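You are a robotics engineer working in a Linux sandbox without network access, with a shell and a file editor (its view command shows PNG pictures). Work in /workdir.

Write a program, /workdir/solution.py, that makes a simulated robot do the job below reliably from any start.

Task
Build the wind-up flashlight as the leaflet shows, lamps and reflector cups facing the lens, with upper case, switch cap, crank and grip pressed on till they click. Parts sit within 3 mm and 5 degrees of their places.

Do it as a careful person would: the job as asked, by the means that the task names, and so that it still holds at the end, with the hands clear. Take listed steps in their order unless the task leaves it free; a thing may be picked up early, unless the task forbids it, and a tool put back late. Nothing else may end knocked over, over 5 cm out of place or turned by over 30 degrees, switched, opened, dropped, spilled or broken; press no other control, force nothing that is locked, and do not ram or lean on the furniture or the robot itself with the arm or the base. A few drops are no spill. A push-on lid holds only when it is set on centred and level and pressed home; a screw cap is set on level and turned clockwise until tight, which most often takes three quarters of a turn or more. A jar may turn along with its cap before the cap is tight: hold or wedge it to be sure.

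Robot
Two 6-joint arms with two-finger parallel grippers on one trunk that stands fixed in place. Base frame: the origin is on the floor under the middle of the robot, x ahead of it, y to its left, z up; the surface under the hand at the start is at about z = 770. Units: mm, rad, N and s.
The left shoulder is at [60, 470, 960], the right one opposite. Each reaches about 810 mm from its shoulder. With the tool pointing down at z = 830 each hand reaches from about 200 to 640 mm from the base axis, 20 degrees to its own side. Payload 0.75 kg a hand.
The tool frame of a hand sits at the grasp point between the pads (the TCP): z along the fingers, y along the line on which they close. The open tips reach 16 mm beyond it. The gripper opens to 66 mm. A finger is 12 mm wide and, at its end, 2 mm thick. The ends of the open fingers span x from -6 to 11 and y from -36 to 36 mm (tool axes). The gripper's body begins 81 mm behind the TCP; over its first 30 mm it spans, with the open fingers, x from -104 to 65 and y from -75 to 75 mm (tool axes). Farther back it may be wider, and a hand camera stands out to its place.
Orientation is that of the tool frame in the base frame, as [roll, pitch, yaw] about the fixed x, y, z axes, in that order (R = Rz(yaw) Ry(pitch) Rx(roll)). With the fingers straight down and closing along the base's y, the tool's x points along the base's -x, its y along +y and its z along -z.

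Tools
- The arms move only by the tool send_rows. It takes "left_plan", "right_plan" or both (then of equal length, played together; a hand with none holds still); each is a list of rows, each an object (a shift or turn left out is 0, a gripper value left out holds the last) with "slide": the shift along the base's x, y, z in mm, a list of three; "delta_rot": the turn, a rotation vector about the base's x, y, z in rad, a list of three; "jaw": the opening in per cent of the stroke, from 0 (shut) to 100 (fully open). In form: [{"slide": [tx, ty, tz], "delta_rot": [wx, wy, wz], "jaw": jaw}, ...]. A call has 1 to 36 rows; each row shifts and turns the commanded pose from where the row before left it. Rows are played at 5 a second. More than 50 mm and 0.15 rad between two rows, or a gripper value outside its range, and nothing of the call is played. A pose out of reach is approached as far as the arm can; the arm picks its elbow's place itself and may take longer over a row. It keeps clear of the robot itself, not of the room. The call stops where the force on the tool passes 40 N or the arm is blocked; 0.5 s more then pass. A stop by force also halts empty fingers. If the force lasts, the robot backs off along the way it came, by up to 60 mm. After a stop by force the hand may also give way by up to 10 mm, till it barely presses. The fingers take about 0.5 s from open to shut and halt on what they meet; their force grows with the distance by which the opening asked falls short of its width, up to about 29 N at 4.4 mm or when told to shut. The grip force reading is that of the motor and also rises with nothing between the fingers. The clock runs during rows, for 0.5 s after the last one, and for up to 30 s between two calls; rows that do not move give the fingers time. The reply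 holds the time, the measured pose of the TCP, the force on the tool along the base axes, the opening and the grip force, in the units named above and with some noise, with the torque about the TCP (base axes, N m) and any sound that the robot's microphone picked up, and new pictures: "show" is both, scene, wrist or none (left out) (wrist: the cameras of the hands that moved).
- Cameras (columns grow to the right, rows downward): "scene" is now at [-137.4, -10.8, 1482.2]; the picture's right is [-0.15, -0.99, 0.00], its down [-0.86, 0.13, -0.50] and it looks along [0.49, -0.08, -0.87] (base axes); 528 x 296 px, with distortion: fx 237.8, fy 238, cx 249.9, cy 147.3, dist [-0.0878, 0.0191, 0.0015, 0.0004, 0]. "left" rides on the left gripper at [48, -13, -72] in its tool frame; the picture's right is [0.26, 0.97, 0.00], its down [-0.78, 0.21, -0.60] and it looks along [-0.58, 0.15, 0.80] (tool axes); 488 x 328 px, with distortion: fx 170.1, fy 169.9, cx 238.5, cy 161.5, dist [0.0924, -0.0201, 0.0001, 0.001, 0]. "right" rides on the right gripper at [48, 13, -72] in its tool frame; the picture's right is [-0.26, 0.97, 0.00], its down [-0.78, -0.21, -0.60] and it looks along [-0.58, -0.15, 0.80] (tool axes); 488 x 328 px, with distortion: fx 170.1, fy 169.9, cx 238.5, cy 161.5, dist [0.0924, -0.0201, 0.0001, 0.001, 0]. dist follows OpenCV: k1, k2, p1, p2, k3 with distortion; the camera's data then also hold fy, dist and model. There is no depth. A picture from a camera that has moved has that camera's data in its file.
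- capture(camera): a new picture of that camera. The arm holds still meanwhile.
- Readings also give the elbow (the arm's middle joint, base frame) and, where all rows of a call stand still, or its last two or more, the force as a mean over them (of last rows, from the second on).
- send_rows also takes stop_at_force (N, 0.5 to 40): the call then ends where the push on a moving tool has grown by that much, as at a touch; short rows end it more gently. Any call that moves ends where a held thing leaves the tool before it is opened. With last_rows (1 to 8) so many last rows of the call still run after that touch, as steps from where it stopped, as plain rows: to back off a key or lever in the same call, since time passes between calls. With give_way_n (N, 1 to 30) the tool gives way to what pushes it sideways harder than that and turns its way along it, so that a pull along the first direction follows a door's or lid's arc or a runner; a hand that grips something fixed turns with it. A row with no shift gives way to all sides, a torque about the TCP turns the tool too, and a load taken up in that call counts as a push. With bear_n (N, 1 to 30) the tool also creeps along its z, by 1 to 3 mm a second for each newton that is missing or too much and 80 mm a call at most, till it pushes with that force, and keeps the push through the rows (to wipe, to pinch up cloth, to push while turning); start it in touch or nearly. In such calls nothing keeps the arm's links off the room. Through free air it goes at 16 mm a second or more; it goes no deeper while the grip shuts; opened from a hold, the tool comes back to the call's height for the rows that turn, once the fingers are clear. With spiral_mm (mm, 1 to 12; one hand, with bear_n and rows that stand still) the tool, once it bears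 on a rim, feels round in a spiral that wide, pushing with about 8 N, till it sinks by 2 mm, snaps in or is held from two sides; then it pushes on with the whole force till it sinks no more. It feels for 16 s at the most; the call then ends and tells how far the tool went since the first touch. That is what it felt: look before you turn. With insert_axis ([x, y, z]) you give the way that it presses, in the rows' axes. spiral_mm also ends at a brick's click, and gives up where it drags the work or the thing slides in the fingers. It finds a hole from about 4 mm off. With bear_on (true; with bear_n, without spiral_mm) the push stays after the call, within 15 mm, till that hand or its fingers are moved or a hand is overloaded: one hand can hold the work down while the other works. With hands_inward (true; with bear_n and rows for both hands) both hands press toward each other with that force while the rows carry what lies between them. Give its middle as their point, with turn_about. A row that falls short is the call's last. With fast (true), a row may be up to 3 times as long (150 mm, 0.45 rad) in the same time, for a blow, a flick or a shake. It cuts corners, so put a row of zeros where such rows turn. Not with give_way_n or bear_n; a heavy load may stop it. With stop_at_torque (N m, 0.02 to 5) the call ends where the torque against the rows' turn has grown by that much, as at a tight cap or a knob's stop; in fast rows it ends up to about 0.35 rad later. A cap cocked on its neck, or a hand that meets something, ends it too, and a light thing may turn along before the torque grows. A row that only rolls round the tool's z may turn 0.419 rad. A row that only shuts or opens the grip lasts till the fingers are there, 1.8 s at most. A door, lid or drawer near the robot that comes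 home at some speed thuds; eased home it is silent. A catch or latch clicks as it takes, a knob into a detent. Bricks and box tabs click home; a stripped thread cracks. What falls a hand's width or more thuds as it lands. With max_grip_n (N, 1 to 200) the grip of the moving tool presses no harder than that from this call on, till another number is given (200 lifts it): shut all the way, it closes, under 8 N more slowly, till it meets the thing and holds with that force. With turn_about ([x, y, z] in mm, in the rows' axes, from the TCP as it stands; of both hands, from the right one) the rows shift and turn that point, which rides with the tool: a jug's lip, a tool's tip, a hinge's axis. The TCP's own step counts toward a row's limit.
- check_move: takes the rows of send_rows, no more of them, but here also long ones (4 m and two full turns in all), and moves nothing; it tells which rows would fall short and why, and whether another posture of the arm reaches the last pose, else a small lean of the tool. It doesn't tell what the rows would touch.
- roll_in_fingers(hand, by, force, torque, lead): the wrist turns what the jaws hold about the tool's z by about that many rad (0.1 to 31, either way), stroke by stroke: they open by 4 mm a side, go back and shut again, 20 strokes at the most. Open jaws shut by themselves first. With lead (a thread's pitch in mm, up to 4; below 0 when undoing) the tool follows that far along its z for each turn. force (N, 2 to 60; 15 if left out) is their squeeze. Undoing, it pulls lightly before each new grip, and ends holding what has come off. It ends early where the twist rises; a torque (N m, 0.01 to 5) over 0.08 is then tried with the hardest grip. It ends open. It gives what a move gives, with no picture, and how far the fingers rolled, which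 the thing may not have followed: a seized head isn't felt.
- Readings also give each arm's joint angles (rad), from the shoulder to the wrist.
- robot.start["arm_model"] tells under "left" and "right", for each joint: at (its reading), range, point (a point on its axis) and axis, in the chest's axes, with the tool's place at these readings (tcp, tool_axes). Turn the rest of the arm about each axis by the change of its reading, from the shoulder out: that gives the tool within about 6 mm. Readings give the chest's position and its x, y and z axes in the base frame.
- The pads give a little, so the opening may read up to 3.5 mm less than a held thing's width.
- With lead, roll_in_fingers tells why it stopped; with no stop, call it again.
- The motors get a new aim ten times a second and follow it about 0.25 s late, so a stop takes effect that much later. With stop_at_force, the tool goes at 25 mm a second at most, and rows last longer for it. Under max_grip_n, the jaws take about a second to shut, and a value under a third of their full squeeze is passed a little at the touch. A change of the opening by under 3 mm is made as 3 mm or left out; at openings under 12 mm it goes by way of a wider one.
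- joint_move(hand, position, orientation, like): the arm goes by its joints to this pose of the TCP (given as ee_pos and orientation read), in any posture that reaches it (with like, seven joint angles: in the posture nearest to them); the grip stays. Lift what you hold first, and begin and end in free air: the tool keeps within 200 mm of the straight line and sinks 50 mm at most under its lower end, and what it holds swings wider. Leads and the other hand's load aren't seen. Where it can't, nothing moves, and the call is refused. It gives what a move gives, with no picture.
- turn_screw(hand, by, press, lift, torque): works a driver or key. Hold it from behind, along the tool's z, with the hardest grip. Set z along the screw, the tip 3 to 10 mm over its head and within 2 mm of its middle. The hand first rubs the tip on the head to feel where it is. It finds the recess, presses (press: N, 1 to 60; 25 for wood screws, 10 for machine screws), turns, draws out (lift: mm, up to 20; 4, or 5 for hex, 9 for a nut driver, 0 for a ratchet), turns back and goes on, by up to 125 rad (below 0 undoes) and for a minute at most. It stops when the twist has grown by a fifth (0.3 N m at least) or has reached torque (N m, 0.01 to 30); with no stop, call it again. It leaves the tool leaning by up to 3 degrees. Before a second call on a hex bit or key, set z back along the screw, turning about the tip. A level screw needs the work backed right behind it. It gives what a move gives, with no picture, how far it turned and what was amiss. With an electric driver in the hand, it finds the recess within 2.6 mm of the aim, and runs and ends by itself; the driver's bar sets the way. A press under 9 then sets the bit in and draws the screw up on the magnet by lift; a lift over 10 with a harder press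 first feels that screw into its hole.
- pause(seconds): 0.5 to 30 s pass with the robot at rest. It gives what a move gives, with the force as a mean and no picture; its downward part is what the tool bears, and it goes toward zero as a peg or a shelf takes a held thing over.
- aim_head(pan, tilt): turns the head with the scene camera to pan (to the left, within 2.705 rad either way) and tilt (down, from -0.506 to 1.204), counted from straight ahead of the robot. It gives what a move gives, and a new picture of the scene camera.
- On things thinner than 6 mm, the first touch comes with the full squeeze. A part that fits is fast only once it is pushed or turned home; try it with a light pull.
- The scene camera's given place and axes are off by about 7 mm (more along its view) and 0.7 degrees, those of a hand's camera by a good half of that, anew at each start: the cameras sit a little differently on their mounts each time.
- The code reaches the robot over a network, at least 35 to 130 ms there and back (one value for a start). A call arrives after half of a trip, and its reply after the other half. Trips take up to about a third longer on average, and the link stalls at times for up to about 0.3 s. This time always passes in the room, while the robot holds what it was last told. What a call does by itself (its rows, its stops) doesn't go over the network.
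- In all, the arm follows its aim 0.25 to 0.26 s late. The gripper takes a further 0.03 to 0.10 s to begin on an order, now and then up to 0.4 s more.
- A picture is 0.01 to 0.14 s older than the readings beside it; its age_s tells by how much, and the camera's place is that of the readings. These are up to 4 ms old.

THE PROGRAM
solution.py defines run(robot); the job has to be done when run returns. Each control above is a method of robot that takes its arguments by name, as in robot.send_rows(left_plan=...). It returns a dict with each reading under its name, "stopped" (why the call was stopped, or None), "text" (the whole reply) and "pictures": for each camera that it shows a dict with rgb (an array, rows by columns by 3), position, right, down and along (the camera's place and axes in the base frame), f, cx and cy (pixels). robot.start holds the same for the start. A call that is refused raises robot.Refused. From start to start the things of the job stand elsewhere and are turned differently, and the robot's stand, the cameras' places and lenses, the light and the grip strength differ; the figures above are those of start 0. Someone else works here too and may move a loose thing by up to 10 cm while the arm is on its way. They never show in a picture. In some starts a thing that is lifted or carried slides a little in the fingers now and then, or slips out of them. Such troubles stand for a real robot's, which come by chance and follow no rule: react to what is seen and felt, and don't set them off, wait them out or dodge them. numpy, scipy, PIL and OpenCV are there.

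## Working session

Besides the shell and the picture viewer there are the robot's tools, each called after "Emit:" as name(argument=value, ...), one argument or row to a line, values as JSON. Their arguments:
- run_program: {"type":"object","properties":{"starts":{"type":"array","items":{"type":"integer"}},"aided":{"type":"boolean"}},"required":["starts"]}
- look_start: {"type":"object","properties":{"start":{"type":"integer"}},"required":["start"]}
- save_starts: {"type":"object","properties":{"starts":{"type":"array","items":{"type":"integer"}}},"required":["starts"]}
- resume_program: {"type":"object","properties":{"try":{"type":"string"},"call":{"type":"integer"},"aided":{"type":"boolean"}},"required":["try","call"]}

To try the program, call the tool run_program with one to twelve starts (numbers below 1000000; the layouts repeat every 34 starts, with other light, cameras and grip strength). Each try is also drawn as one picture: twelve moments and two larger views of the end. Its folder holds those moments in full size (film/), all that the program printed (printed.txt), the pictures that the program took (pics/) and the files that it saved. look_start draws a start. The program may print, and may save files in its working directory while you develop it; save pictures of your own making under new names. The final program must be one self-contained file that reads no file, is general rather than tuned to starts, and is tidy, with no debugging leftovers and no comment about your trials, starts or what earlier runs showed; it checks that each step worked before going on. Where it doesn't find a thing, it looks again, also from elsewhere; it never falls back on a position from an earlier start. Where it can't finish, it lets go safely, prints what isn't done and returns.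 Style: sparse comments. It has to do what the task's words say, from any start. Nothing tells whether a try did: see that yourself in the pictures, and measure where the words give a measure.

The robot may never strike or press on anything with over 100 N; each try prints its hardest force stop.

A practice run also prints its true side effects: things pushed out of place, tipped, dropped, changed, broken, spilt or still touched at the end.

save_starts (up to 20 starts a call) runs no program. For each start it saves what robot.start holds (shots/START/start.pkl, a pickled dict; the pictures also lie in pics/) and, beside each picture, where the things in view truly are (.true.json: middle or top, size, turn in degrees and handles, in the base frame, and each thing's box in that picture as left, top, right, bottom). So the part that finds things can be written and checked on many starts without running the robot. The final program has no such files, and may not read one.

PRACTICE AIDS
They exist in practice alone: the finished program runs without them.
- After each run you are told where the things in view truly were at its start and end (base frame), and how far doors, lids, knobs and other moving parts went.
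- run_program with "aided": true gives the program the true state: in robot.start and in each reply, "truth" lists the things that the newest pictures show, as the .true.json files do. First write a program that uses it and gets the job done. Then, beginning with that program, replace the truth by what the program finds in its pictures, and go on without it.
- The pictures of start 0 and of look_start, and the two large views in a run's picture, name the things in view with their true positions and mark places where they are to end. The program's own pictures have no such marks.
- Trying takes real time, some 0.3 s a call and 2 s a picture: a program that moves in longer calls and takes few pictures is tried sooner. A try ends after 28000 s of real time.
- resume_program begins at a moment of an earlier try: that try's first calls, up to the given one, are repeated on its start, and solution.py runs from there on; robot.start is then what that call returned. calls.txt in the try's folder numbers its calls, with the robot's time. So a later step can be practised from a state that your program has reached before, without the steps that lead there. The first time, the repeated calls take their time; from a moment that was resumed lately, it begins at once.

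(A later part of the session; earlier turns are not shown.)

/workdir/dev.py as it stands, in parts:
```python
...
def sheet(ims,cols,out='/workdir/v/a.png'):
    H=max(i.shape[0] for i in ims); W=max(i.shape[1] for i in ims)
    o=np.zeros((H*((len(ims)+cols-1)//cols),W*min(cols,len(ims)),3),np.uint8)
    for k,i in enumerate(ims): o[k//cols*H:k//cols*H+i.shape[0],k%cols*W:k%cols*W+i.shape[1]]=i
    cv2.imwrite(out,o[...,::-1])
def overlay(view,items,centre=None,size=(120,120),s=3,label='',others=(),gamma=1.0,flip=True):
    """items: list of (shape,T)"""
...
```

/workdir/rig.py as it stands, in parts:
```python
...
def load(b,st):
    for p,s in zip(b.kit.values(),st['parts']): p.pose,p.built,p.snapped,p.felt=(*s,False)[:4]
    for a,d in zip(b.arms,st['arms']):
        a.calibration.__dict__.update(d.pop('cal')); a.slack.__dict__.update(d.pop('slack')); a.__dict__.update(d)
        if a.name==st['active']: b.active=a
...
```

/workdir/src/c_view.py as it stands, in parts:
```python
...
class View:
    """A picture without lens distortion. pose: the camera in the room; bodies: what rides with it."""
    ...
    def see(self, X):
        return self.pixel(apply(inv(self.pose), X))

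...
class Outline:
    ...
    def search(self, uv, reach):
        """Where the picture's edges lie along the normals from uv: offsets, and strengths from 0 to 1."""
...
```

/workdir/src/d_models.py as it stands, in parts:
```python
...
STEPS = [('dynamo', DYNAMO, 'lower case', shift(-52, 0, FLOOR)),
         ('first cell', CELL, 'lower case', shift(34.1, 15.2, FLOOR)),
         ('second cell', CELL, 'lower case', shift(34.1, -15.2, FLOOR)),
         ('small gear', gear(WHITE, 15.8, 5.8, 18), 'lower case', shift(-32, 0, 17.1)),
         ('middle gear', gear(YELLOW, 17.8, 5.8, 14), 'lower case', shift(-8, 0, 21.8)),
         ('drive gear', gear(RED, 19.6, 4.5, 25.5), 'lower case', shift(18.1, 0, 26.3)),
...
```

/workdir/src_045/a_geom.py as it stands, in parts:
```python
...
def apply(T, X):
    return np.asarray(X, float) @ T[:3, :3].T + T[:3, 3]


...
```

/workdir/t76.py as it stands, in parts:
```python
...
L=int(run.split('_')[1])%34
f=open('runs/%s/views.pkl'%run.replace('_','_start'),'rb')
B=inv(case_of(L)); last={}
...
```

```bash
cd /workdir; python lv.py 047_178 395 482 2 | cut -c1-210 | grep -v " shot \| travel " | head -60; grep -n "def hunt" -A32 src/c_view.py; grep -n "class Stop" -A48 src/g_plan.py
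```

```text
395 r rise 50.7,-13.9,48.7|-1,-3,-2 50.5,-14.7,53.0|8,10,-2 51.7,-13.4,56.9|8,9,-2 50.7,-14.1,63.2|-2,-2,-2 w5.6
398 > seek lamp board@49.3,0.1,19.0 t0
401 ~ place_view score 0.43 0.1,-0.3,-0.1,-0.0,-0.0,0.0
403 ~ place_view score 0.24 0.2,-0.0,0.0,-0.0,0.0,0.0
403 ~ place_view score 0.25 0.5,-0.0,0.1,0.0,0.0,0.1
405 ~ place_view score 0.35 0.1,0.2,0.1,-0.0,-0.0,-0.0
405 ~ place_view score 0.35 0.2,0.2,-0.0,-0.0,-0.0,-0.1
405 ~ refit_host lower case sup 0.21/0.15 n1217 at -0.6,0.1,16.6 t0.1
405 ~ track lamp board sup 0.10/0.15 n395 at 49.6,0.1,19.0 t0.5  TRUE 50.0,0.0,19.0 t0
405 ~ track lamp board sup 0.15/0.15 n280 at 46.1,0.2,19.4 t14.1  TRUE 50.0,0.0,19.0 t0
405 < track True lamp board@46.1,0.2,19.4 t14 TRUE 50.0,0.0,19.0 t0 mis 3.7,0.4,14.0
405 > press lamp board@46.1,0.2,19.4 t14
408 ~ place_view score 0.37 0.3,-0.3,-0.4,-0.1,-0.0,-0.0
409 r line 46.6,0.7,46.3|1,1,2 w0.0
410 ~ place_view score 0.38 -0.2,-0.2,0.1,-0.0,0.0,0.0
411 r settle 45.2,-0.3,36.5|1,2,2 44.5,-0.1,36.2|2,3,3 47.3,1.2,36.9|-6,-6,1 45.3,-0.2,38.3|-5,-6,-0 45.8,0.2,38.4|-1,-2,1 w0.0
416 r lower 45.6,1.1,38.9|-4,-4,2 46.0,0.4,37.1|3,4,0 45.5,0.4,35.9|4,4,3 45.0,1.0,35.8|3,5,7 45.0,1.0,35.7|4,5,7 w0.0
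420 < lower 0.72 F7
421 r ease 45.9,1.0,35.7|6,5,4 w0.0
422 r rise 46.9,1.1,36.5|-7,-7,1 46.7,1.5,40.7|-4,-4,0 44.3,2.3,48.5|-4,-4,-0 45.6,0.5,49.2|-1,-0,-3 w0.0
425 < press True
425 > seek lamp board@46.1,0.2,19.4 t14
427 ~ place_view score 0.35 0.4,0.4,0.3,0.0,0.1,-0.0
429 ~ place_view score 0.31 -0.0,0.1,0.1,0.0,-0.0,0.1
429 ~ place_view score 0.31 -0.1,0.0,0.0,0.0,-0.0,0.1
432 ~ place_view score 0.41 -0.5,-0.1,0.4,-0.0,0.1,-0.1
432 ~ refit_host lower case sup 0.25/0.15 n1073 at -0.5,0.3,16.6 t0.0
432 ~ track lamp board sup 0.12/0.15 n349 at 46.2,0.3,20.0 t14.4  TRUE 50.0,1.0,19.0 t0
432 ~ track lamp board sup 0.13/0.15 n333 at 45.9,0.8,20.2 t15.7  TRUE 50.0,1.0,19.0 t0
432 < track True lamp board@46.2,0.3,20.0 t14 TRUE 50.0,1.0,19.0 t0 mis 3.8,0.9,14.4
432 > move lamp board@46.2,0.3,20.0 t14 -
432 > grasp right lamp board@46.2,0.3,20.0 t14 T(0.0,-22.3,38.0 l38) 3.00 0.00
435 ~ place_view score 0.32 0.1,-0.1,-0.2,-0.0,0.1,-0.1
435 ~ place_view score 0.32 0.2,-0.1,-0.0,-0.0,0.1,-0.1
435 ~ grasp lamp board sup 0.16/0.15 n48 at 45.9,0.3,20.0 t14.3  TRUE 50.0,1.0,19.0 t0
436 r line 48.9,-12.3,43.5|0,0,3 w9.3
437 ~ place_view score 0.29 -0.1,-0.1,0.2,-0.0,0.1,-0.0
437 ~ place_view score 0.29 -0.1,-0.1,0.3,-0.0,0.1,-0.0
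437 ~ grasp lamp board sup 0.10/0.15 n116 at 45.8,0.3,20.0 t14.1  TRUE 50.0,1.0,19.0 t0
438 r settle 47.1,-11.5,37.2|-6,-7,1 47.9,-11.8,37.4|-4,-5,-0 w9.3
440 r lower 49.3,-12.8,33.8|3,4,-0 47.7,-11.1,32.8|-5,-7,1 47.3,-10.9,32.9|2,2,0 49.2,-12.9,28.3|3,4,-0 w9.3
443 < lower -1.58 F-0
444 r settle 48.2,-11.8,30.6|-6,-6,2 w9.3
445 r grip 50.1,-11.0,30.2|-7,-8,4 w2.5
446 r rise 51.0,-10.4,31.7|-6,-7,-1 47.2,-10.5,38.2|-3,-4,-2 51.3,-10.6,37.3|6,8,-5 51.4,-11.0,44.2|6,6,-5 48.3,-10.7,52.1|-1,-1,-4 w1.9
450 > insert right T(49.9,0.5,3.6 l0)
452 ~ place_view score 0.22 -0.4,0.3,0.2,0.0,0.1,0.0
452 ~ place_view score 0.23 -0.7,0.5,-0.2,-0.0,0.0,0.0
452 ~ in_hand lamp board sup 0.11/0.15 n133 at 51.7,-1.7,51.0 t0.8  TRUE 52.0,-1.0,51.0 t2
452 ~ in_hand lamp board sup 0.13/0.15 n131 at 51.8,-1.4,51.7 t0.9  TRUE 52.0,-1.0,51.0 t2
452 ~ refit_host lower case sup 0.11/0.15 n326 at -0.4,0.6,16.6 t0.0
453 r line 50.4,-12.2,54.5|-6,-8,0 w1.9
454 ~ place_view score 0.24 -0.2,0.0,0.1,-0.0,0.1,-0.0
454 ~ place_view score 0.24 -0.2,0.2,-0.0,-0.0,-0.0,-0.1
454 ~ in_hand lamp board sup 0.10/0.15 n129 at 49.4,1.4,44.6 t0.2  TRUE 49.0,2.0,44.0 t1
454 ~ in_hand lamp board sup 0.13/0.15 n128 at 49.4,1.8,45.0 t1.1  TRUE 49.0,2.0,44.0 t1
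454 ~ refit_host lower case sup 0.10/0.15 n350 at -0.4,0.6,16.6 t0.0
454 > descend right -5.6,-0.1,44.4 49.9,0.8,3.5 0.00
455 r settle 50.3,-11.8,48.6|2,4,-0 51.3,-11.4,47.0|2,3,1 49.9,-10.4,49.5|-6,-9,1 49.6,-10.8,49.4|-1,-2,1 49.7,-11.1,48.8|2,4,1 49.7,-11.2,48.6|1,1,0 w1.9
461 r lower 50.3,-11.8,46.4|2,4,0 50.7,-12.3,43.6|2,4,1 51.0,-12.4,41.0|2,2,1 50.6,-12.3,39.8|-1,1,2 51.1,-12.3,37.4|2,2,1 50.9,-12.5,35.2|-1,-1,3 50.9,-12.5,33.4|-1,0,1 51.0,-12.2,31.7|-0,0,2 50.7,-12.0,30.2|2
269:def hunt(views, shape, T, info, others=(), tries=1):
270-    """A fit from a rough pose: it starts from several likely poses, each slid to where it suits a view best."""
271-    doubt = inv(info)
272-    draws = np.random.default_rng(0).multivariate_normal(np.zeros(6), doubt, tries)
273-    draws[0] = 0
274-    starts = []
275-    for k, x in enumerate(draws):
276-        S = nudge(T, x)
277-        outline = Outline(views[k % len(views)], shape, S, others)
278-        if len(outline.uv) < 8:
279-            continue
280-        middle = apply(S, outline.X.mean(0))
281-        to_cam = inv(outline.view.pose)
282-        P = apply(to_cam, middle)
283-        H = np.c_[np.eye(2), -P[:2] / P[2]] * outline.view.f / P[2] @ to_cam[:3, :3]
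284-        H = H @ np.c_[np.eye(3), np.cross(np.eye(3), middle - S[:3, 3]).T]
285-        blur = H @ doubt @ H.T
286-        radius = np.clip(3 * np.sqrt(np.linalg.eigvalsh(blur)[-1]), 3, 60)
287-        centre = -H @ x
288-        outline.uv = outline.uv + centre
289-        score, d = slide(outline, radius, max(1.5, radius / 16))[0]
290-        starts.append((score, nudge(S, doubt @ H.T @ np.linalg.solve(blur, d + centre))))
291-    starts = [S for _, S in sorted(starts, key=lambda s: -s[0])[:(tries + 3) // 4]] or [T]
292-    fits = [Fit(views, shape, S, info, others, (6, 4, 3, 2, 1.5), T) for S in starts]
293-    return max(fits, key=lambda f: f.score)
144:class Stop:
145-    """A place for a part, with what it costs each arm to hold it there by each grasp.
146-
147-    options: pairs of a pose that will do and its cost; play: how far the fingers open there."""
148-
149-    def __init__(self, arms, kind, options, play):
150-        self.kind, self.play, self.checked = kind, play, False
151-        self.places = np.vstack([T @ kind.turns for T, _ in options])
152-        extra = np.repeat([cost for _, cost in options], len(kind.turns))
153-        z, y = (self.places[:, 2, :3] @ kind.grasps[:, :3, k].T for k in (2, 1))
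154-        self.turn, self.grasp = np.nonzero((z < -0.36) & (np.abs(y) < 0.4))
155-        poses = self.poses()
156-        corners = np.array([[65, 0, -72], [-111, 0, -98], [5.3, 0, 16], [-4.4, 0, 16]])
157-        low = poses[:, 2, :3] @ corners.T + poses[:, 2, 3:] - ground(poses[:, None, :3, 3])
158-        cost = (poses[:, 2, 1] / 0.15) ** 2 + extra[self.turn] + np.where((low > [0, 0, 0.4, 0.4]).all(1), 0, np.inf)
159-        self.costs = np.array([strain(arm, poses) + cost for arm in arms])
160-        self.keep(np.isfinite(self.costs).any(0))
161-
162-    def poses(self):
163-        return self.places[self.turn] @ self.kind.grasps[self.grasp]
164-
165-    def keep(self, mask):
166-        self.turn, self.grasp, self.costs = self.turn[mask], self.grasp[mask], self.costs[:, mask]
167-        self.least = np.full((len(self.costs), len(self.kind.grasps)), np.inf)
168-        for least, cost in zip(self.least, self.costs):
169-            np.minimum.at(least, self.grasp, cost)
170-
171-    def check(self, terrain, graze=0):
172-        poses, widths = self.poses(), self.kind.widths[self.grasp]
173-        for width in set(widths):
174-            self.costs[:, widths == width] += terrain.crowding(poses[widths == width], min(width + self.play, 66), graze)
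175-        self.keep(np.isfinite(self.costs).any(0))
176-        self.checked = True
177-
178-    def best(self, arm, grasp):
179-        """The part's pose, of all that look alike, in which this arm best holds it by this grasp."""
180-        return self.places[self.turn[np.where(self.grasp == grasp, self.costs[arm], np.inf).argmin()]]
181-
182-
183-def steady(kind, T):
184-    """Whether a part will not tip over, and a large one is the right way up."""
185-    X = apply(T, kind.shape.points)
186-    footing = min(cv2.minAreaRect(X[:, :2].astype(np.float32))[1])
187-    return footing > 0.3 * np.ptp(X[:, 2]) and (T[2, 2] > 0.9 or kind.radius < 50)
188-
189-
190-def resting_places(kind, terrain):
191-    """Poses in which a part can be put down on the mat, with their costs."""
192-    places = []
```

```bash
cd /workdir; cat > t81.py <<'EOF'
import re,sys,glob,collections,numpy as np
from dev import *
K={s[0]:s for s in STEPS}; n=0
for fn in sorted(sum([glob.glob('/workdir/runs/%s*/log.txt'%a) for a in sys.argv[1:]],[])):
    for l in open(fn):
        m=re.search(r'^ *(\d+) +< seek - (.*?)@(\S+) t(\S+) TRUE (\S+) t(\S+) y(\S+) mis (\S+)',l)
        if m:
            n+=1; k=K[m[2]][1]; mis=[float(x) for x in m[8].split(',')]
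            sits=np.hypot(*mis[:2])<2.3 and mis[2]<3.5+70/k.radius
            if not sits: print(fn.split('/')[3],m[1],m[2],'fit',m[3],'t',m[4],'true',m[5],'t',m[6],'mis',m[8])
print(n)
EOF
python t81.py 044 046 047 | cut -c1-170; python lv.py 047_178 398 406 3 | cut -c1-150 | tail -5; ls runs/047_start178/*.png | head
```

```text
044_start127 727 upper case fit 2.8,0.6,35.7 t 7 true 4.0,0.0,35.0 t 7 mis 2.8,3.0,6.8
047_start176 629 small gear fit -34.1,7.2,27.1 t 2 true -34.0,7.0,26.0 t 3 mis 7.6,1.0,2.2
047_start178 405 lamp board fit 46.1,0.2,19.4 t 14 true 50.0,0.0,19.0 t 0 mis 3.7,0.4,14.0
047_start178 432 lamp board fit 46.2,0.3,20.0 t 14 true 50.0,1.0,19.0 t 0 mis 3.8,0.9,14.4
047_start184 196 first cell fit 33.1,17.0,15.5 t 5 true 34.0,16.0,17.0 t 17 mis 2.7,1.1,4.8
285
405 ~ track lamp board sup 0.10/0.15 n395 d 0.3,0.0,0.0,0.2,0.4,0.1 at 49.6,0.1,19.0 t0.5  TRUE 50.0,0.0,19.0 t0 y-89.0
405 ~ track lamp board sup 0.15/0.15 n280 d -3.2,0.2,0.5,0.5,14.0,-0.0 at 46.1,0.2,19.4 t14.1  TRUE 50.0,0.0,19.0 t0 y-89.0
405 < track True lamp board@46.1,0.2,19.4 t14 TRUE 50.0,0.0,19.0 t0 y-89.0 mis 3.7,0.4,14.0
405 < seek - lamp board@46.1,0.2,19.4 t14 TRUE 50.0,0.0,19.0 t0 y-89.0 mis 3.7,0.4,14.0
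405 > press lamp board@46.1,0.2,19.4 t14
runs/047_start178/film.png
runs/047_start178/ov0.png
runs/047_start178/ov1.png
runs/047_start178/ov2.png
runs/047_start178/ov3.png
```

```bash
cd /workdir; sed -n 1,200p dev.py | head -90; cat > t82.py <<'EOF'
import pickle,sys,numpy as np
from dev import *
run,a,b,name=sys.argv[1],int(sys.argv[2]),int(sys.argv[3]),sys.argv[4]
f=open('runs/%s/views.pkl'%run.replace('_','_start'),'rb'); ims=[]
st=[s for s in STEPS if s[0]==name][0]
while True:
    try: v=pickle.load(f)
    except EOFError: break
    if not a<=v['n']<=b: continue
    pic={**v['shot'][0],'rgb':cv2.imdecode(v['png'],1)}
    view=View(pic,v['gains']); view.pose=v['pose']
    c=view.see(apply(st[3],st[1].middle))
    ims.append(overlay(view,[],c,(110,110),3.5,str(v['n']),gamma=.8))
    ims.append(overlay(view,[(st[1].shape,st[3])],c,(110,110),3.5,str(v['n']),gamma=.8))
sheet(ims[::2]+ims[1::2],len(ims)//2,'v/a.png')
EOF
python t82.py 047_178 400 405 "lamp board"
```

```text
import glob,pickle,sys,time
for _f in sorted(glob.glob('/workdir/src/*.py')):
    exec(compile(open(_f).read(),_f,'exec'))
np.set_printoptions(suppress=True,linewidth=200,precision=2)
def sheet(ims,cols,out='/workdir/v/a.png'):
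    H=max(i.shape[0] for i in ims); W=max(i.shape[1] for i in ims)
    o=np.zeros((H*((len(ims)+cols-1)//cols),W*min(cols,len(ims)),3),np.uint8)
    for k,i in enumerate(ims): o[k//cols*H:k//cols*H+i.shape[0],k%cols*W:k%cols*W+i.shape[1]]=i
    cv2.imwrite(out,o[...,::-1])
def overlay(view,items,centre=None,size=(120,120),s=3,label='',others=(),gamma=1.0,flip=True):
    """items: list of (shape,T)"""
    outs=[Outline(view,sh,T,[b for k,b in enumerate(items) if k!=i]+list(others)) for i,(sh,T) in enumerate(items)]
    if centre is None:
        uv=outs[0].uv; centre=(uv.min(0)+uv.max(0))/2 if len(uv) else view.c
    x0=np.array(centre)-np.array(size)/2
    g=np.stack(np.meshgrid(np.arange(int(size[0]*s)),np.arange(int(size[1]*s))),-1)/s+x0
    im=(255*(np.clip(view.sample(g),0,255)/255)**gamma).astype(np.uint8)
    for k,o in enumerate(outs):
        for u,b in zip(o.uv,o.border):
            p=np.rint((u-x0)*s).astype(int)
            if 0<=p[0]<im.shape[1] and 0<=p[1]<im.shape[0]:
                im[p[1]:p[1]+(1 if s<4 else 2),p[0]:p[0]+(1 if s<4 else 2)]=[(0,255,0) if b else (0,255,255),(255,0,255),(255,255,0),(255,255,255)][k%4]
    im=im[::-1,::-1].copy() if flip else im
    cv2.putText(im,label,(3,13),0,0.45,(255,255,255),1)
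    return im
def bundle(make,P,items,rounds=((4,1),(3,1),(2,1),(1.5,1),(1.5,1)),fixed=(),sig=3.0,step=1.5137,verbose=True,crease=0.5):
    """items: list of dict(views,T,info,[prior],[others],[kw]); make(p,**kw)->pieces. Refines P and each T"""
    names=[k for k in P if k not in fixed]; P=dict(P); P0=dict(P)
    def mk(P,kw): return Shape(make(type('o',(),P),**kw),step)
    for it in items: it.setdefault('prior',it['T'])
    for reach,_ in rounds:
        cache={}; blocks=[]
        for it in items:
            T=it['T']; rows=[]
            for v in it['views']:
                kw=getattr(v,'kw',it.get('kw',{})); key=repr(kw)
                if key not in cache:
                    sh=mk(P,kw); alt=[]
                    for k in names:
                        for e in (1e-3,-1e-3):
                            a=mk({**P,k:P[k]+e},kw)
                            if len(a.edges(EZ*100+EX*100)[0])==len(sh.edges(EZ*100+EX*100)[0]): break
                        alt.append((a,e))
                    cache[key]=sh,alt
                sh,alt=cache[key]
                o=Outline(v,sh,T,it.get('others',()))
                if 'keep' in it: o.only(it['keep'](o))
                if len(o.uv)<4: continue
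                uv,J=edge_rows(o,T); off,st=o.search(uv,reach)
                eye=inv(inv(v.pose)@T)[:3,3]
                Jp=np.array([((a.edges(eye)[0][o.index]-o.X)@T[:3,:3].T*J[:,:3]).sum(1)/e for a,e in alt]).T.reshape(len(J),len(names))
                rows.append((J,Jp,off,st*np.where(o.border,1,crease)*np.minimum(o.length,1.5)))
            blocks.append([np.concatenate(z) for z in zip(*rows)] if rows else None)
        xp=np.zeros(len(names)); xs=[np.zeros(6) for _ in items]
        for width in np.array([1,.6,.4,.3,.25])*reach:
            H=np.eye(len(names))/sig**2; g=-np.array([P[k]-P0[k] for k in names])/sig**2; keep=[]
            for it,b,x in zip(items,blocks,xs):
                if b is None: keep.append(None); continue
                J,Jp,off,w0=b; res=off-J@x-Jp@xp; w=w0/(1+(res/width)**2)**2/0.5**2
                A=it['info']+J.T@(w[:,None]*J); B=J.T@(w[:,None]*Jp); a=J.T@(w*off)-it['info']@gap(it['T'],it['prior'])
                Ai=np.linalg.inv(A); H+=Jp.T@(w[:,None]*Jp)-B.T@Ai@B; g+=Jp.T@(w*off)-B.T@Ai@a; keep.append((Ai,B,a))
                it['score']=(w0*np.exp(-.5*(res/.6)**2)).sum()/len(w0); it['rms']=np.sqrt((w*res**2).sum()/w.sum()); it['A']=A
            xp=np.linalg.solve(H,g); xs=[k[0]@(k[2]-k[1]@xp) if k else np.zeros(6) for k in keep]
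        for it,x in zip(items,xs): it['T']=nudge(it['T'],x)
        for k,d in zip(names,xp): P[k]=float(P[k]+d)
    sd=np.sqrt(np.diag(np.linalg.inv(H)))
    if verbose: print(', '.join('%s=%.2f(%.2f)'%(k,P[k],s) for k,s in zip(names,sd))); print('score',np.array([it.get('score',0) for it in items]),'rms',np.mean([it.get('rms',0) for it in items]))
    return P
def tool_of(r,h): return frame(Rotation.from_euler('xyz',r[h+'_orientation']).as_matrix(),r[h+'_ee_pos'])
def obj(P): return type('o',(),P)
def mount_of(L,h,n=12):
    """camera pose in the true tool frame from the fingers"""
    E=[e for e in L if h in e['r'].get('pictures',{}) and e['r'][h+'_width']>64]
    E=E[::max(1,len(E)//n)]; V=[]
    Cs=[inv(tool_of(e['r'],h))@View(e['r']['pictures'][h]).pose for e in E]
    C=nudge(Cs[0],np.mean([gap(c,Cs[0]) for c in Cs],0))
    for e in E:
        v=View(e['r']['pictures'][h]); v.pose=C; V.append(v)
    sh=Shape(fingers(65.9)[0:4])
    best=max((Fit(V[:3],sh,shift(0,0,z),spread(4,.5),reaches=(8,5,3,2),prior=np.eye(4)) for z in(-6,0,6)),key=lambda f:f.score)
    f=Fit(V,sh,best.T,spread(4,.5),reaches=(2,1.5),prior=np.eye(4))
    return inv(f.T)@C
def view_of(e,h,mount):
    v=View(e['r']['pictures'][h]); v.pose=tool_of(e['r'],h)@mount; v.bodies=[(Shape(fingers(e['r'][h+'_width'])),inv(mount))]; v.h_=h; v.e=e
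    return v

import json
LAY=json.load(open('/workdir/layouts.json'))
def case_of(s):
    b=LAY[str(s%34)]
```

View /workdir/v/a.png

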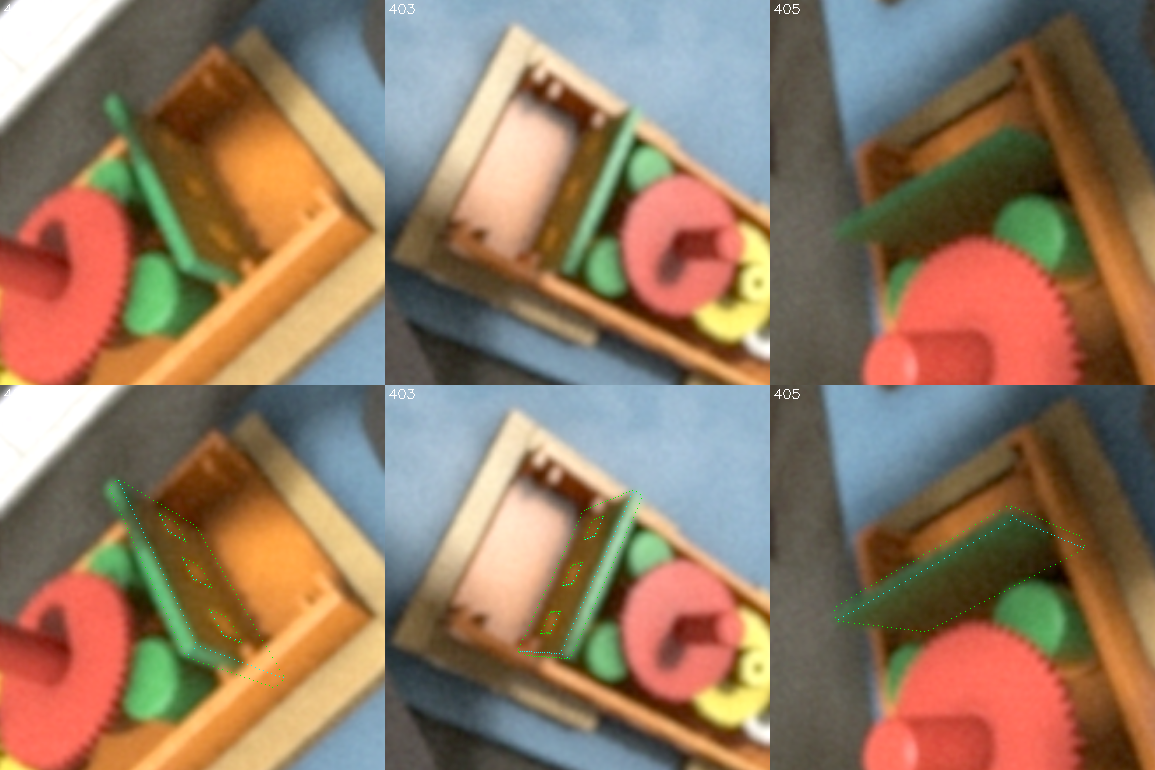

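```bash
cd /workdir; grep -n "^class Fit" -A62 src/c_view.py; grep -n "^class Terrain" -A62 src/g_plan.py; cat ed.py; sed -n 150,175p rig.py; cat stub.py
```

```text
201:class Fit:
202-    """Refines the pose of a shape so that its edges lie on those in the views, where bright things bloom a little.
203-
204-    score: the share of the edges that are found; support: the same, but high only if they are found on all sides."""
205-
206-    def __init__(self, views, shape, T, info, others=(), reaches=(5, 3, 2, 1.5), prior=None):
207-        prior = T if prior is None else prior
208-        self.info, self.score, self.support, self.count = info, 0.0, 0.0, 0
209-        drawn, outlines = None, []
210-        for reach in reaches:
211-            if drawn is None or norm(gap(T, drawn) * [1, 1, 1, 25, 25, 25]) > 1.0:
212-                drawn = T
213-                outlines = [o for o in (Outline(v, shape, T, others) for v in views) if len(o.uv) > 3]
214-            if not outlines:
215-                break
216-            rows, offsets, strengths = [], [], []
217-            for o in outlines:
218-                uv, J = edge_rows(o, T)
219-                offset, strength = o.search(uv, reach)
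220-                rows.append(J)
221-                offsets.append(offset)
222-                strengths.append(strength)
223-            J, offset, strength = np.vstack(rows), np.concatenate(offsets), np.concatenate(strengths)
224-            worth = np.concatenate([np.where(o.border, 1.0, 0.4) * np.minimum(o.length, 1.5) for o in outlines])
225-            J = np.c_[J, np.concatenate([o.border for o in outlines])]
226-            known = block_diag(info, 0.4 ** -2)
227-            x, away = np.zeros(7), np.r_[gap(T, prior), 0]
228-            for width in np.array([1.0, 0.6, 0.4, 0.3, 0.25]) * reach:
229-                w = 0.3 * worth * strength / (1 + ((offset - J @ x) / width) ** 2) ** 2 / (0.35 + 0.25 * reach) ** 2
230-                H = known + J.T @ (w[:, None] * J)
231-                x = np.linalg.solve(H, J.T @ (w * offset) - known @ away)
232-            self.info = H[:6, :6] - np.outer(H[6, :6], H[6, :6]) / H[6, 6]
233-            T = nudge(T, x[:6])
234-            self.hits = strength * np.exp(-0.5 * ((offset - J @ x) / 0.6) ** 2)
235-            self.count, self.score = float(worth.sum()), float(worth @ self.hits / worth.sum())
236-        if self.count and outlines:
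237-            sides = np.concatenate([8 * k + 4 * ((o.outer == HOLE) | (o.inner == HOLE)) + (o.normal > 0) @ [1, 2]
238-                                    for k, o in enumerate(outlines)])
239-            weight = np.bincount(sides, worth)
240-            rates = (np.bincount(sides, worth * self.hits) + 0.5 * self.score + 1e-6) / (weight + 0.5)
241-            self.support = float(np.exp(np.average(np.log(rates), weights=np.sqrt(weight))))
242-        self.T, self.outlines = T, outlines
243-
244-
245-def slide(outline, radius, step=1.5, count=1):
246-    """The best shifts of an outline across its picture, as (score, shift in pixels)."""
247-    view = outline.view
248-    if view.slopes is None:
249-        t = cv2.GaussianBlur(view.tones, (0, 0), 0.8) * np.float32([1, 2.5, 2.5])
250-        gx, gy = (cv2.Sobel(t, -1, 1 - k, k, scale=0.25) for k in (0, 1))
251-        xx, xy, yy = ((a * b).sum(-1) for a, b in ((gx, gx), (gx, gy), (gy, gy)))
252-        turns = [(np.float32(np.cos(a)), np.float32(np.sin(a))) for a in np.arange(8) * np.pi / 8]
253-        power = np.sqrt(np.abs([xx * c * c + 2 * xy * c * s + yy * s * s for c, s in turns]))
254-        power = np.maximum(power - 0.5 * np.roll(power, 4, 0), 0)
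255-        view.slopes = (power / (power + 0.15) * view.inside).astype(np.float16)
256-    outline = copy(outline).only(np.linspace(0, len(outline.uv) - 1, min(len(outline.uv), 150)).astype(int))
257-    bins = np.rint(np.arctan2(outline.normal[:, 1], outline.normal[:, 0]) * 8 / np.pi).astype(int) % 8
258-    t = np.arange(-radius, radius + 0.01, step)
259-    uv = (outline.uv[:, None] + np.stack(np.meshgrid(t, t), -1).reshape(-1, 2)).astype(np.float32)
260-    x, y = (np.clip(np.rint(uv[..., k]), 0, n - 1).astype(int) for k, n in enumerate((view.w, view.h)))
261-    worth = np.where(outline.border, 1.0, 0.3)
262-    score = (worth / worth.sum()) @ (view.slopes[bins[:, None], y, x] * outline.agreement(uv))
263-    score = score.reshape(len(t), len(t)).astype(np.float32)
18:class Terrain:
19-    """The height of whatever stands on the bench, as seen from above, widened by several margins."""
20-    CORNER, SIZE, MARGINS = np.array([-560, -360]), (1120, 660), np.array([0, 1, 2, 3, 5, 8, 13, 20])
21-
22-    def __init__(self, bodies):
23-        y, x = np.mgrid[:self.SIZE[1], :self.SIZE[0]] + self.CORNER[::-1, None, None]
24-        leaflet = np.where(x < 130, 80 + np.clip(x + 100, 0, 200) / 25, 150)
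25-        height = np.float32(np.maximum((y - leaflet) / 0.7, 0) - MAT_THICK)
26-        for X in (apply(T, corners_of(piece)) for shape, T in bodies + KEEP_OUT for piece in shape.pieces):
27-            low = np.clip(np.floor(X[:, :2].min(0)).astype(int) - self.CORNER, 0, None)
28-            patch = height[low[1]:low[1] + int(np.ptp(X[:, 1])) + 2, low[0]:low[0] + int(np.ptp(X[:, 0])) + 2]
29-            cells = np.dstack(np.mgrid[:patch.shape[0], :patch.shape[1]][::-1]) + low + self.CORNER
30-            hull = cv2.convexHull(X[:, :2].astype(np.float32))[:, 0]
31-            inward = (np.roll(hull, -1, 0) - hull) @ [[0, 1], [-1, 0]]
32-            covered = (cells @ inward.T >= (hull * inward).sum(1)).all(-1)
33-            patch[covered] = np.maximum(patch[covered], X[:, 2].max())
34-        kernels = [cv2.getStructuringElement(cv2.MORPH_ELLIPSE if r < 10 else cv2.MORPH_RECT, (2 * r + 1,) * 2)
35-                   for r in self.MARGINS]
36-        self.heights = np.stack([cv2.dilate(height, kernel) for kernel in kernels], -1)
37-
38-    def at(self, X):
39-        i = np.clip(np.rint(X[..., :2] - self.CORNER), 0, np.subtract(self.SIZE, 1)).astype(int)
40-        return self.heights[i[..., 1], i[..., 0]]
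41-
42-    def clearance(self, poses, points):
43-        """For each pose, the least distance of the points from the terrain; below 0 inside it."""
44-        result = []
45-        for T in np.array_split(poses.astype(np.float32), len(poses) // 300 + 1):
46-            X = points.astype(np.float32) @ T[:, :3, :3].transpose(0, 2, 1) + T[:, None, :3, 3]
47-            result.append(np.minimum((X[..., 2:] - self.at(X)).min(1), self.MARGINS + 0.5).max(1))
48-        return np.concatenate(result)
49-
50-    def crowding(self, poses, width, graze=0):
51-        """A cost for how near the fingers and the gripper come to anything; graze: how much overlap is put up with."""
52-        tips, body = self.clearance(poses, finger_points(width)) + graze, self.clearance(poses, BODY) + 1.5 * graze
53-        cost = (np.maximum(3 - tips, 0) / 1.5) ** 2 + (np.maximum(18 - body, 0) / 8) ** 2
54-        return np.where((tips > 0.4) & (body > 6), cost, np.inf)
55-
56-    def lift(self, T, points):
57-        """How far a pose must rise to pass well over everything, parts that were moved unseen too."""
58-        X = apply(T, points)
59-        return max(0.0, (np.maximum(self.at(X)[:, -1], 28) + 16 - X[:, 2]).max())
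60-
61-    def free_spots(self, radius, count=9):
62-        """Places on the mat with the most room round them, well apart."""
63-        y, x = np.mgrid[:self.SIZE[1], :self.SIZE[0]] + self.CORNER[::-1, None, None]
64-        on_mat = cv2.distanceTransform((ground(np.dstack([x, y])) == 0).astype(np.uint8), cv2.DIST_L2, 3)
65-        room = np.minimum(cv2.distanceTransform((self.heights[..., 0] < 0.1).astype(np.uint8), cv2.DIST_L2, 3), on_mat + 15)
66-        spots = []
67-        while len(spots) < count and room.max() > radius:
68-            j, i = np.unravel_index(room.argmax(), room.shape)
69-            spots.append(self.CORNER + (i, j))
70-            cv2.circle(room, (int(i), int(j)), 55, 0, -1)
71-        return spots
72-
73-
74-def deck_room(poses):
75-    """How far the hand, taken as a few balls, is from the robot's own deck, for tool poses in the base frame."""
76-    balls = np.array([[0, 45, -87, 52], [0, -45, -87, 52], [-130, 0, -94, 10],
77-                      [62, 0, -96, 20], [0, 0, -187, 60], [3, 0, -30, 71]])
78-    out, up = (poses[..., k, :3] @ balls[:, :3].T + poses[..., k, 3:] - edge for k, edge in ((0, 160), (2, 827)))
79-    return (np.hypot(np.maximum(out, 0), np.maximum(up, 0)) - balls[:, 3]).min(-1)
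80-
def sub(fn, old, new, n=1):
    fn='/workdir/'+fn; s=open(fn).read(); assert s.count(old)>=1, (fn, old[:60]); assert n!=1 or s.count(old)==1,(fn,old[:60],s.count(old)); open(fn,'w').write(s.replace(old,new))
def between(fn, a, b, new):
    fn='/workdir/'+fn; s=open(fn).read(); i=s.index(a); j=s.index(b,i+1) if b else len(s); open(fn,'w').write(s[:i]+new+s[j:])
        if body: body(b)
        else:
            for p in b.parts:
                if not p.built:
                    if p.kind is UPPER_CASE: b.review()
                    b.build(p)
            b.rest_crank()
    except Exception: log(traceback.format_exc()); print(traceback.format_exc()[-600:])
    b.withdraw()
    print(' '.join(G.summary),'calls',G.robot.n,'real %.0f cpu %.0f'%(time.time()-G.t0,time.process_time()))
def views_of(run):
    f=open('/workdir/runs/%s/views.pkl'%run,'rb'); out=[]
    while True:
        try: out.append(pickle.load(f))
        except EOFError: return out
def view_from(e):
    v=View({**e['shot'][0],'rgb':cv2.imdecode(e['png'],1)},e['gains']); v.pose=e['pose']; v.bodies=[(Shape(fingers(e['shot'][2]),50),inv(e['mount']))]; return v
import sys; sys.path.insert(0,'/workdir'); import rig
def run(robot): rig.start(robot)
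```

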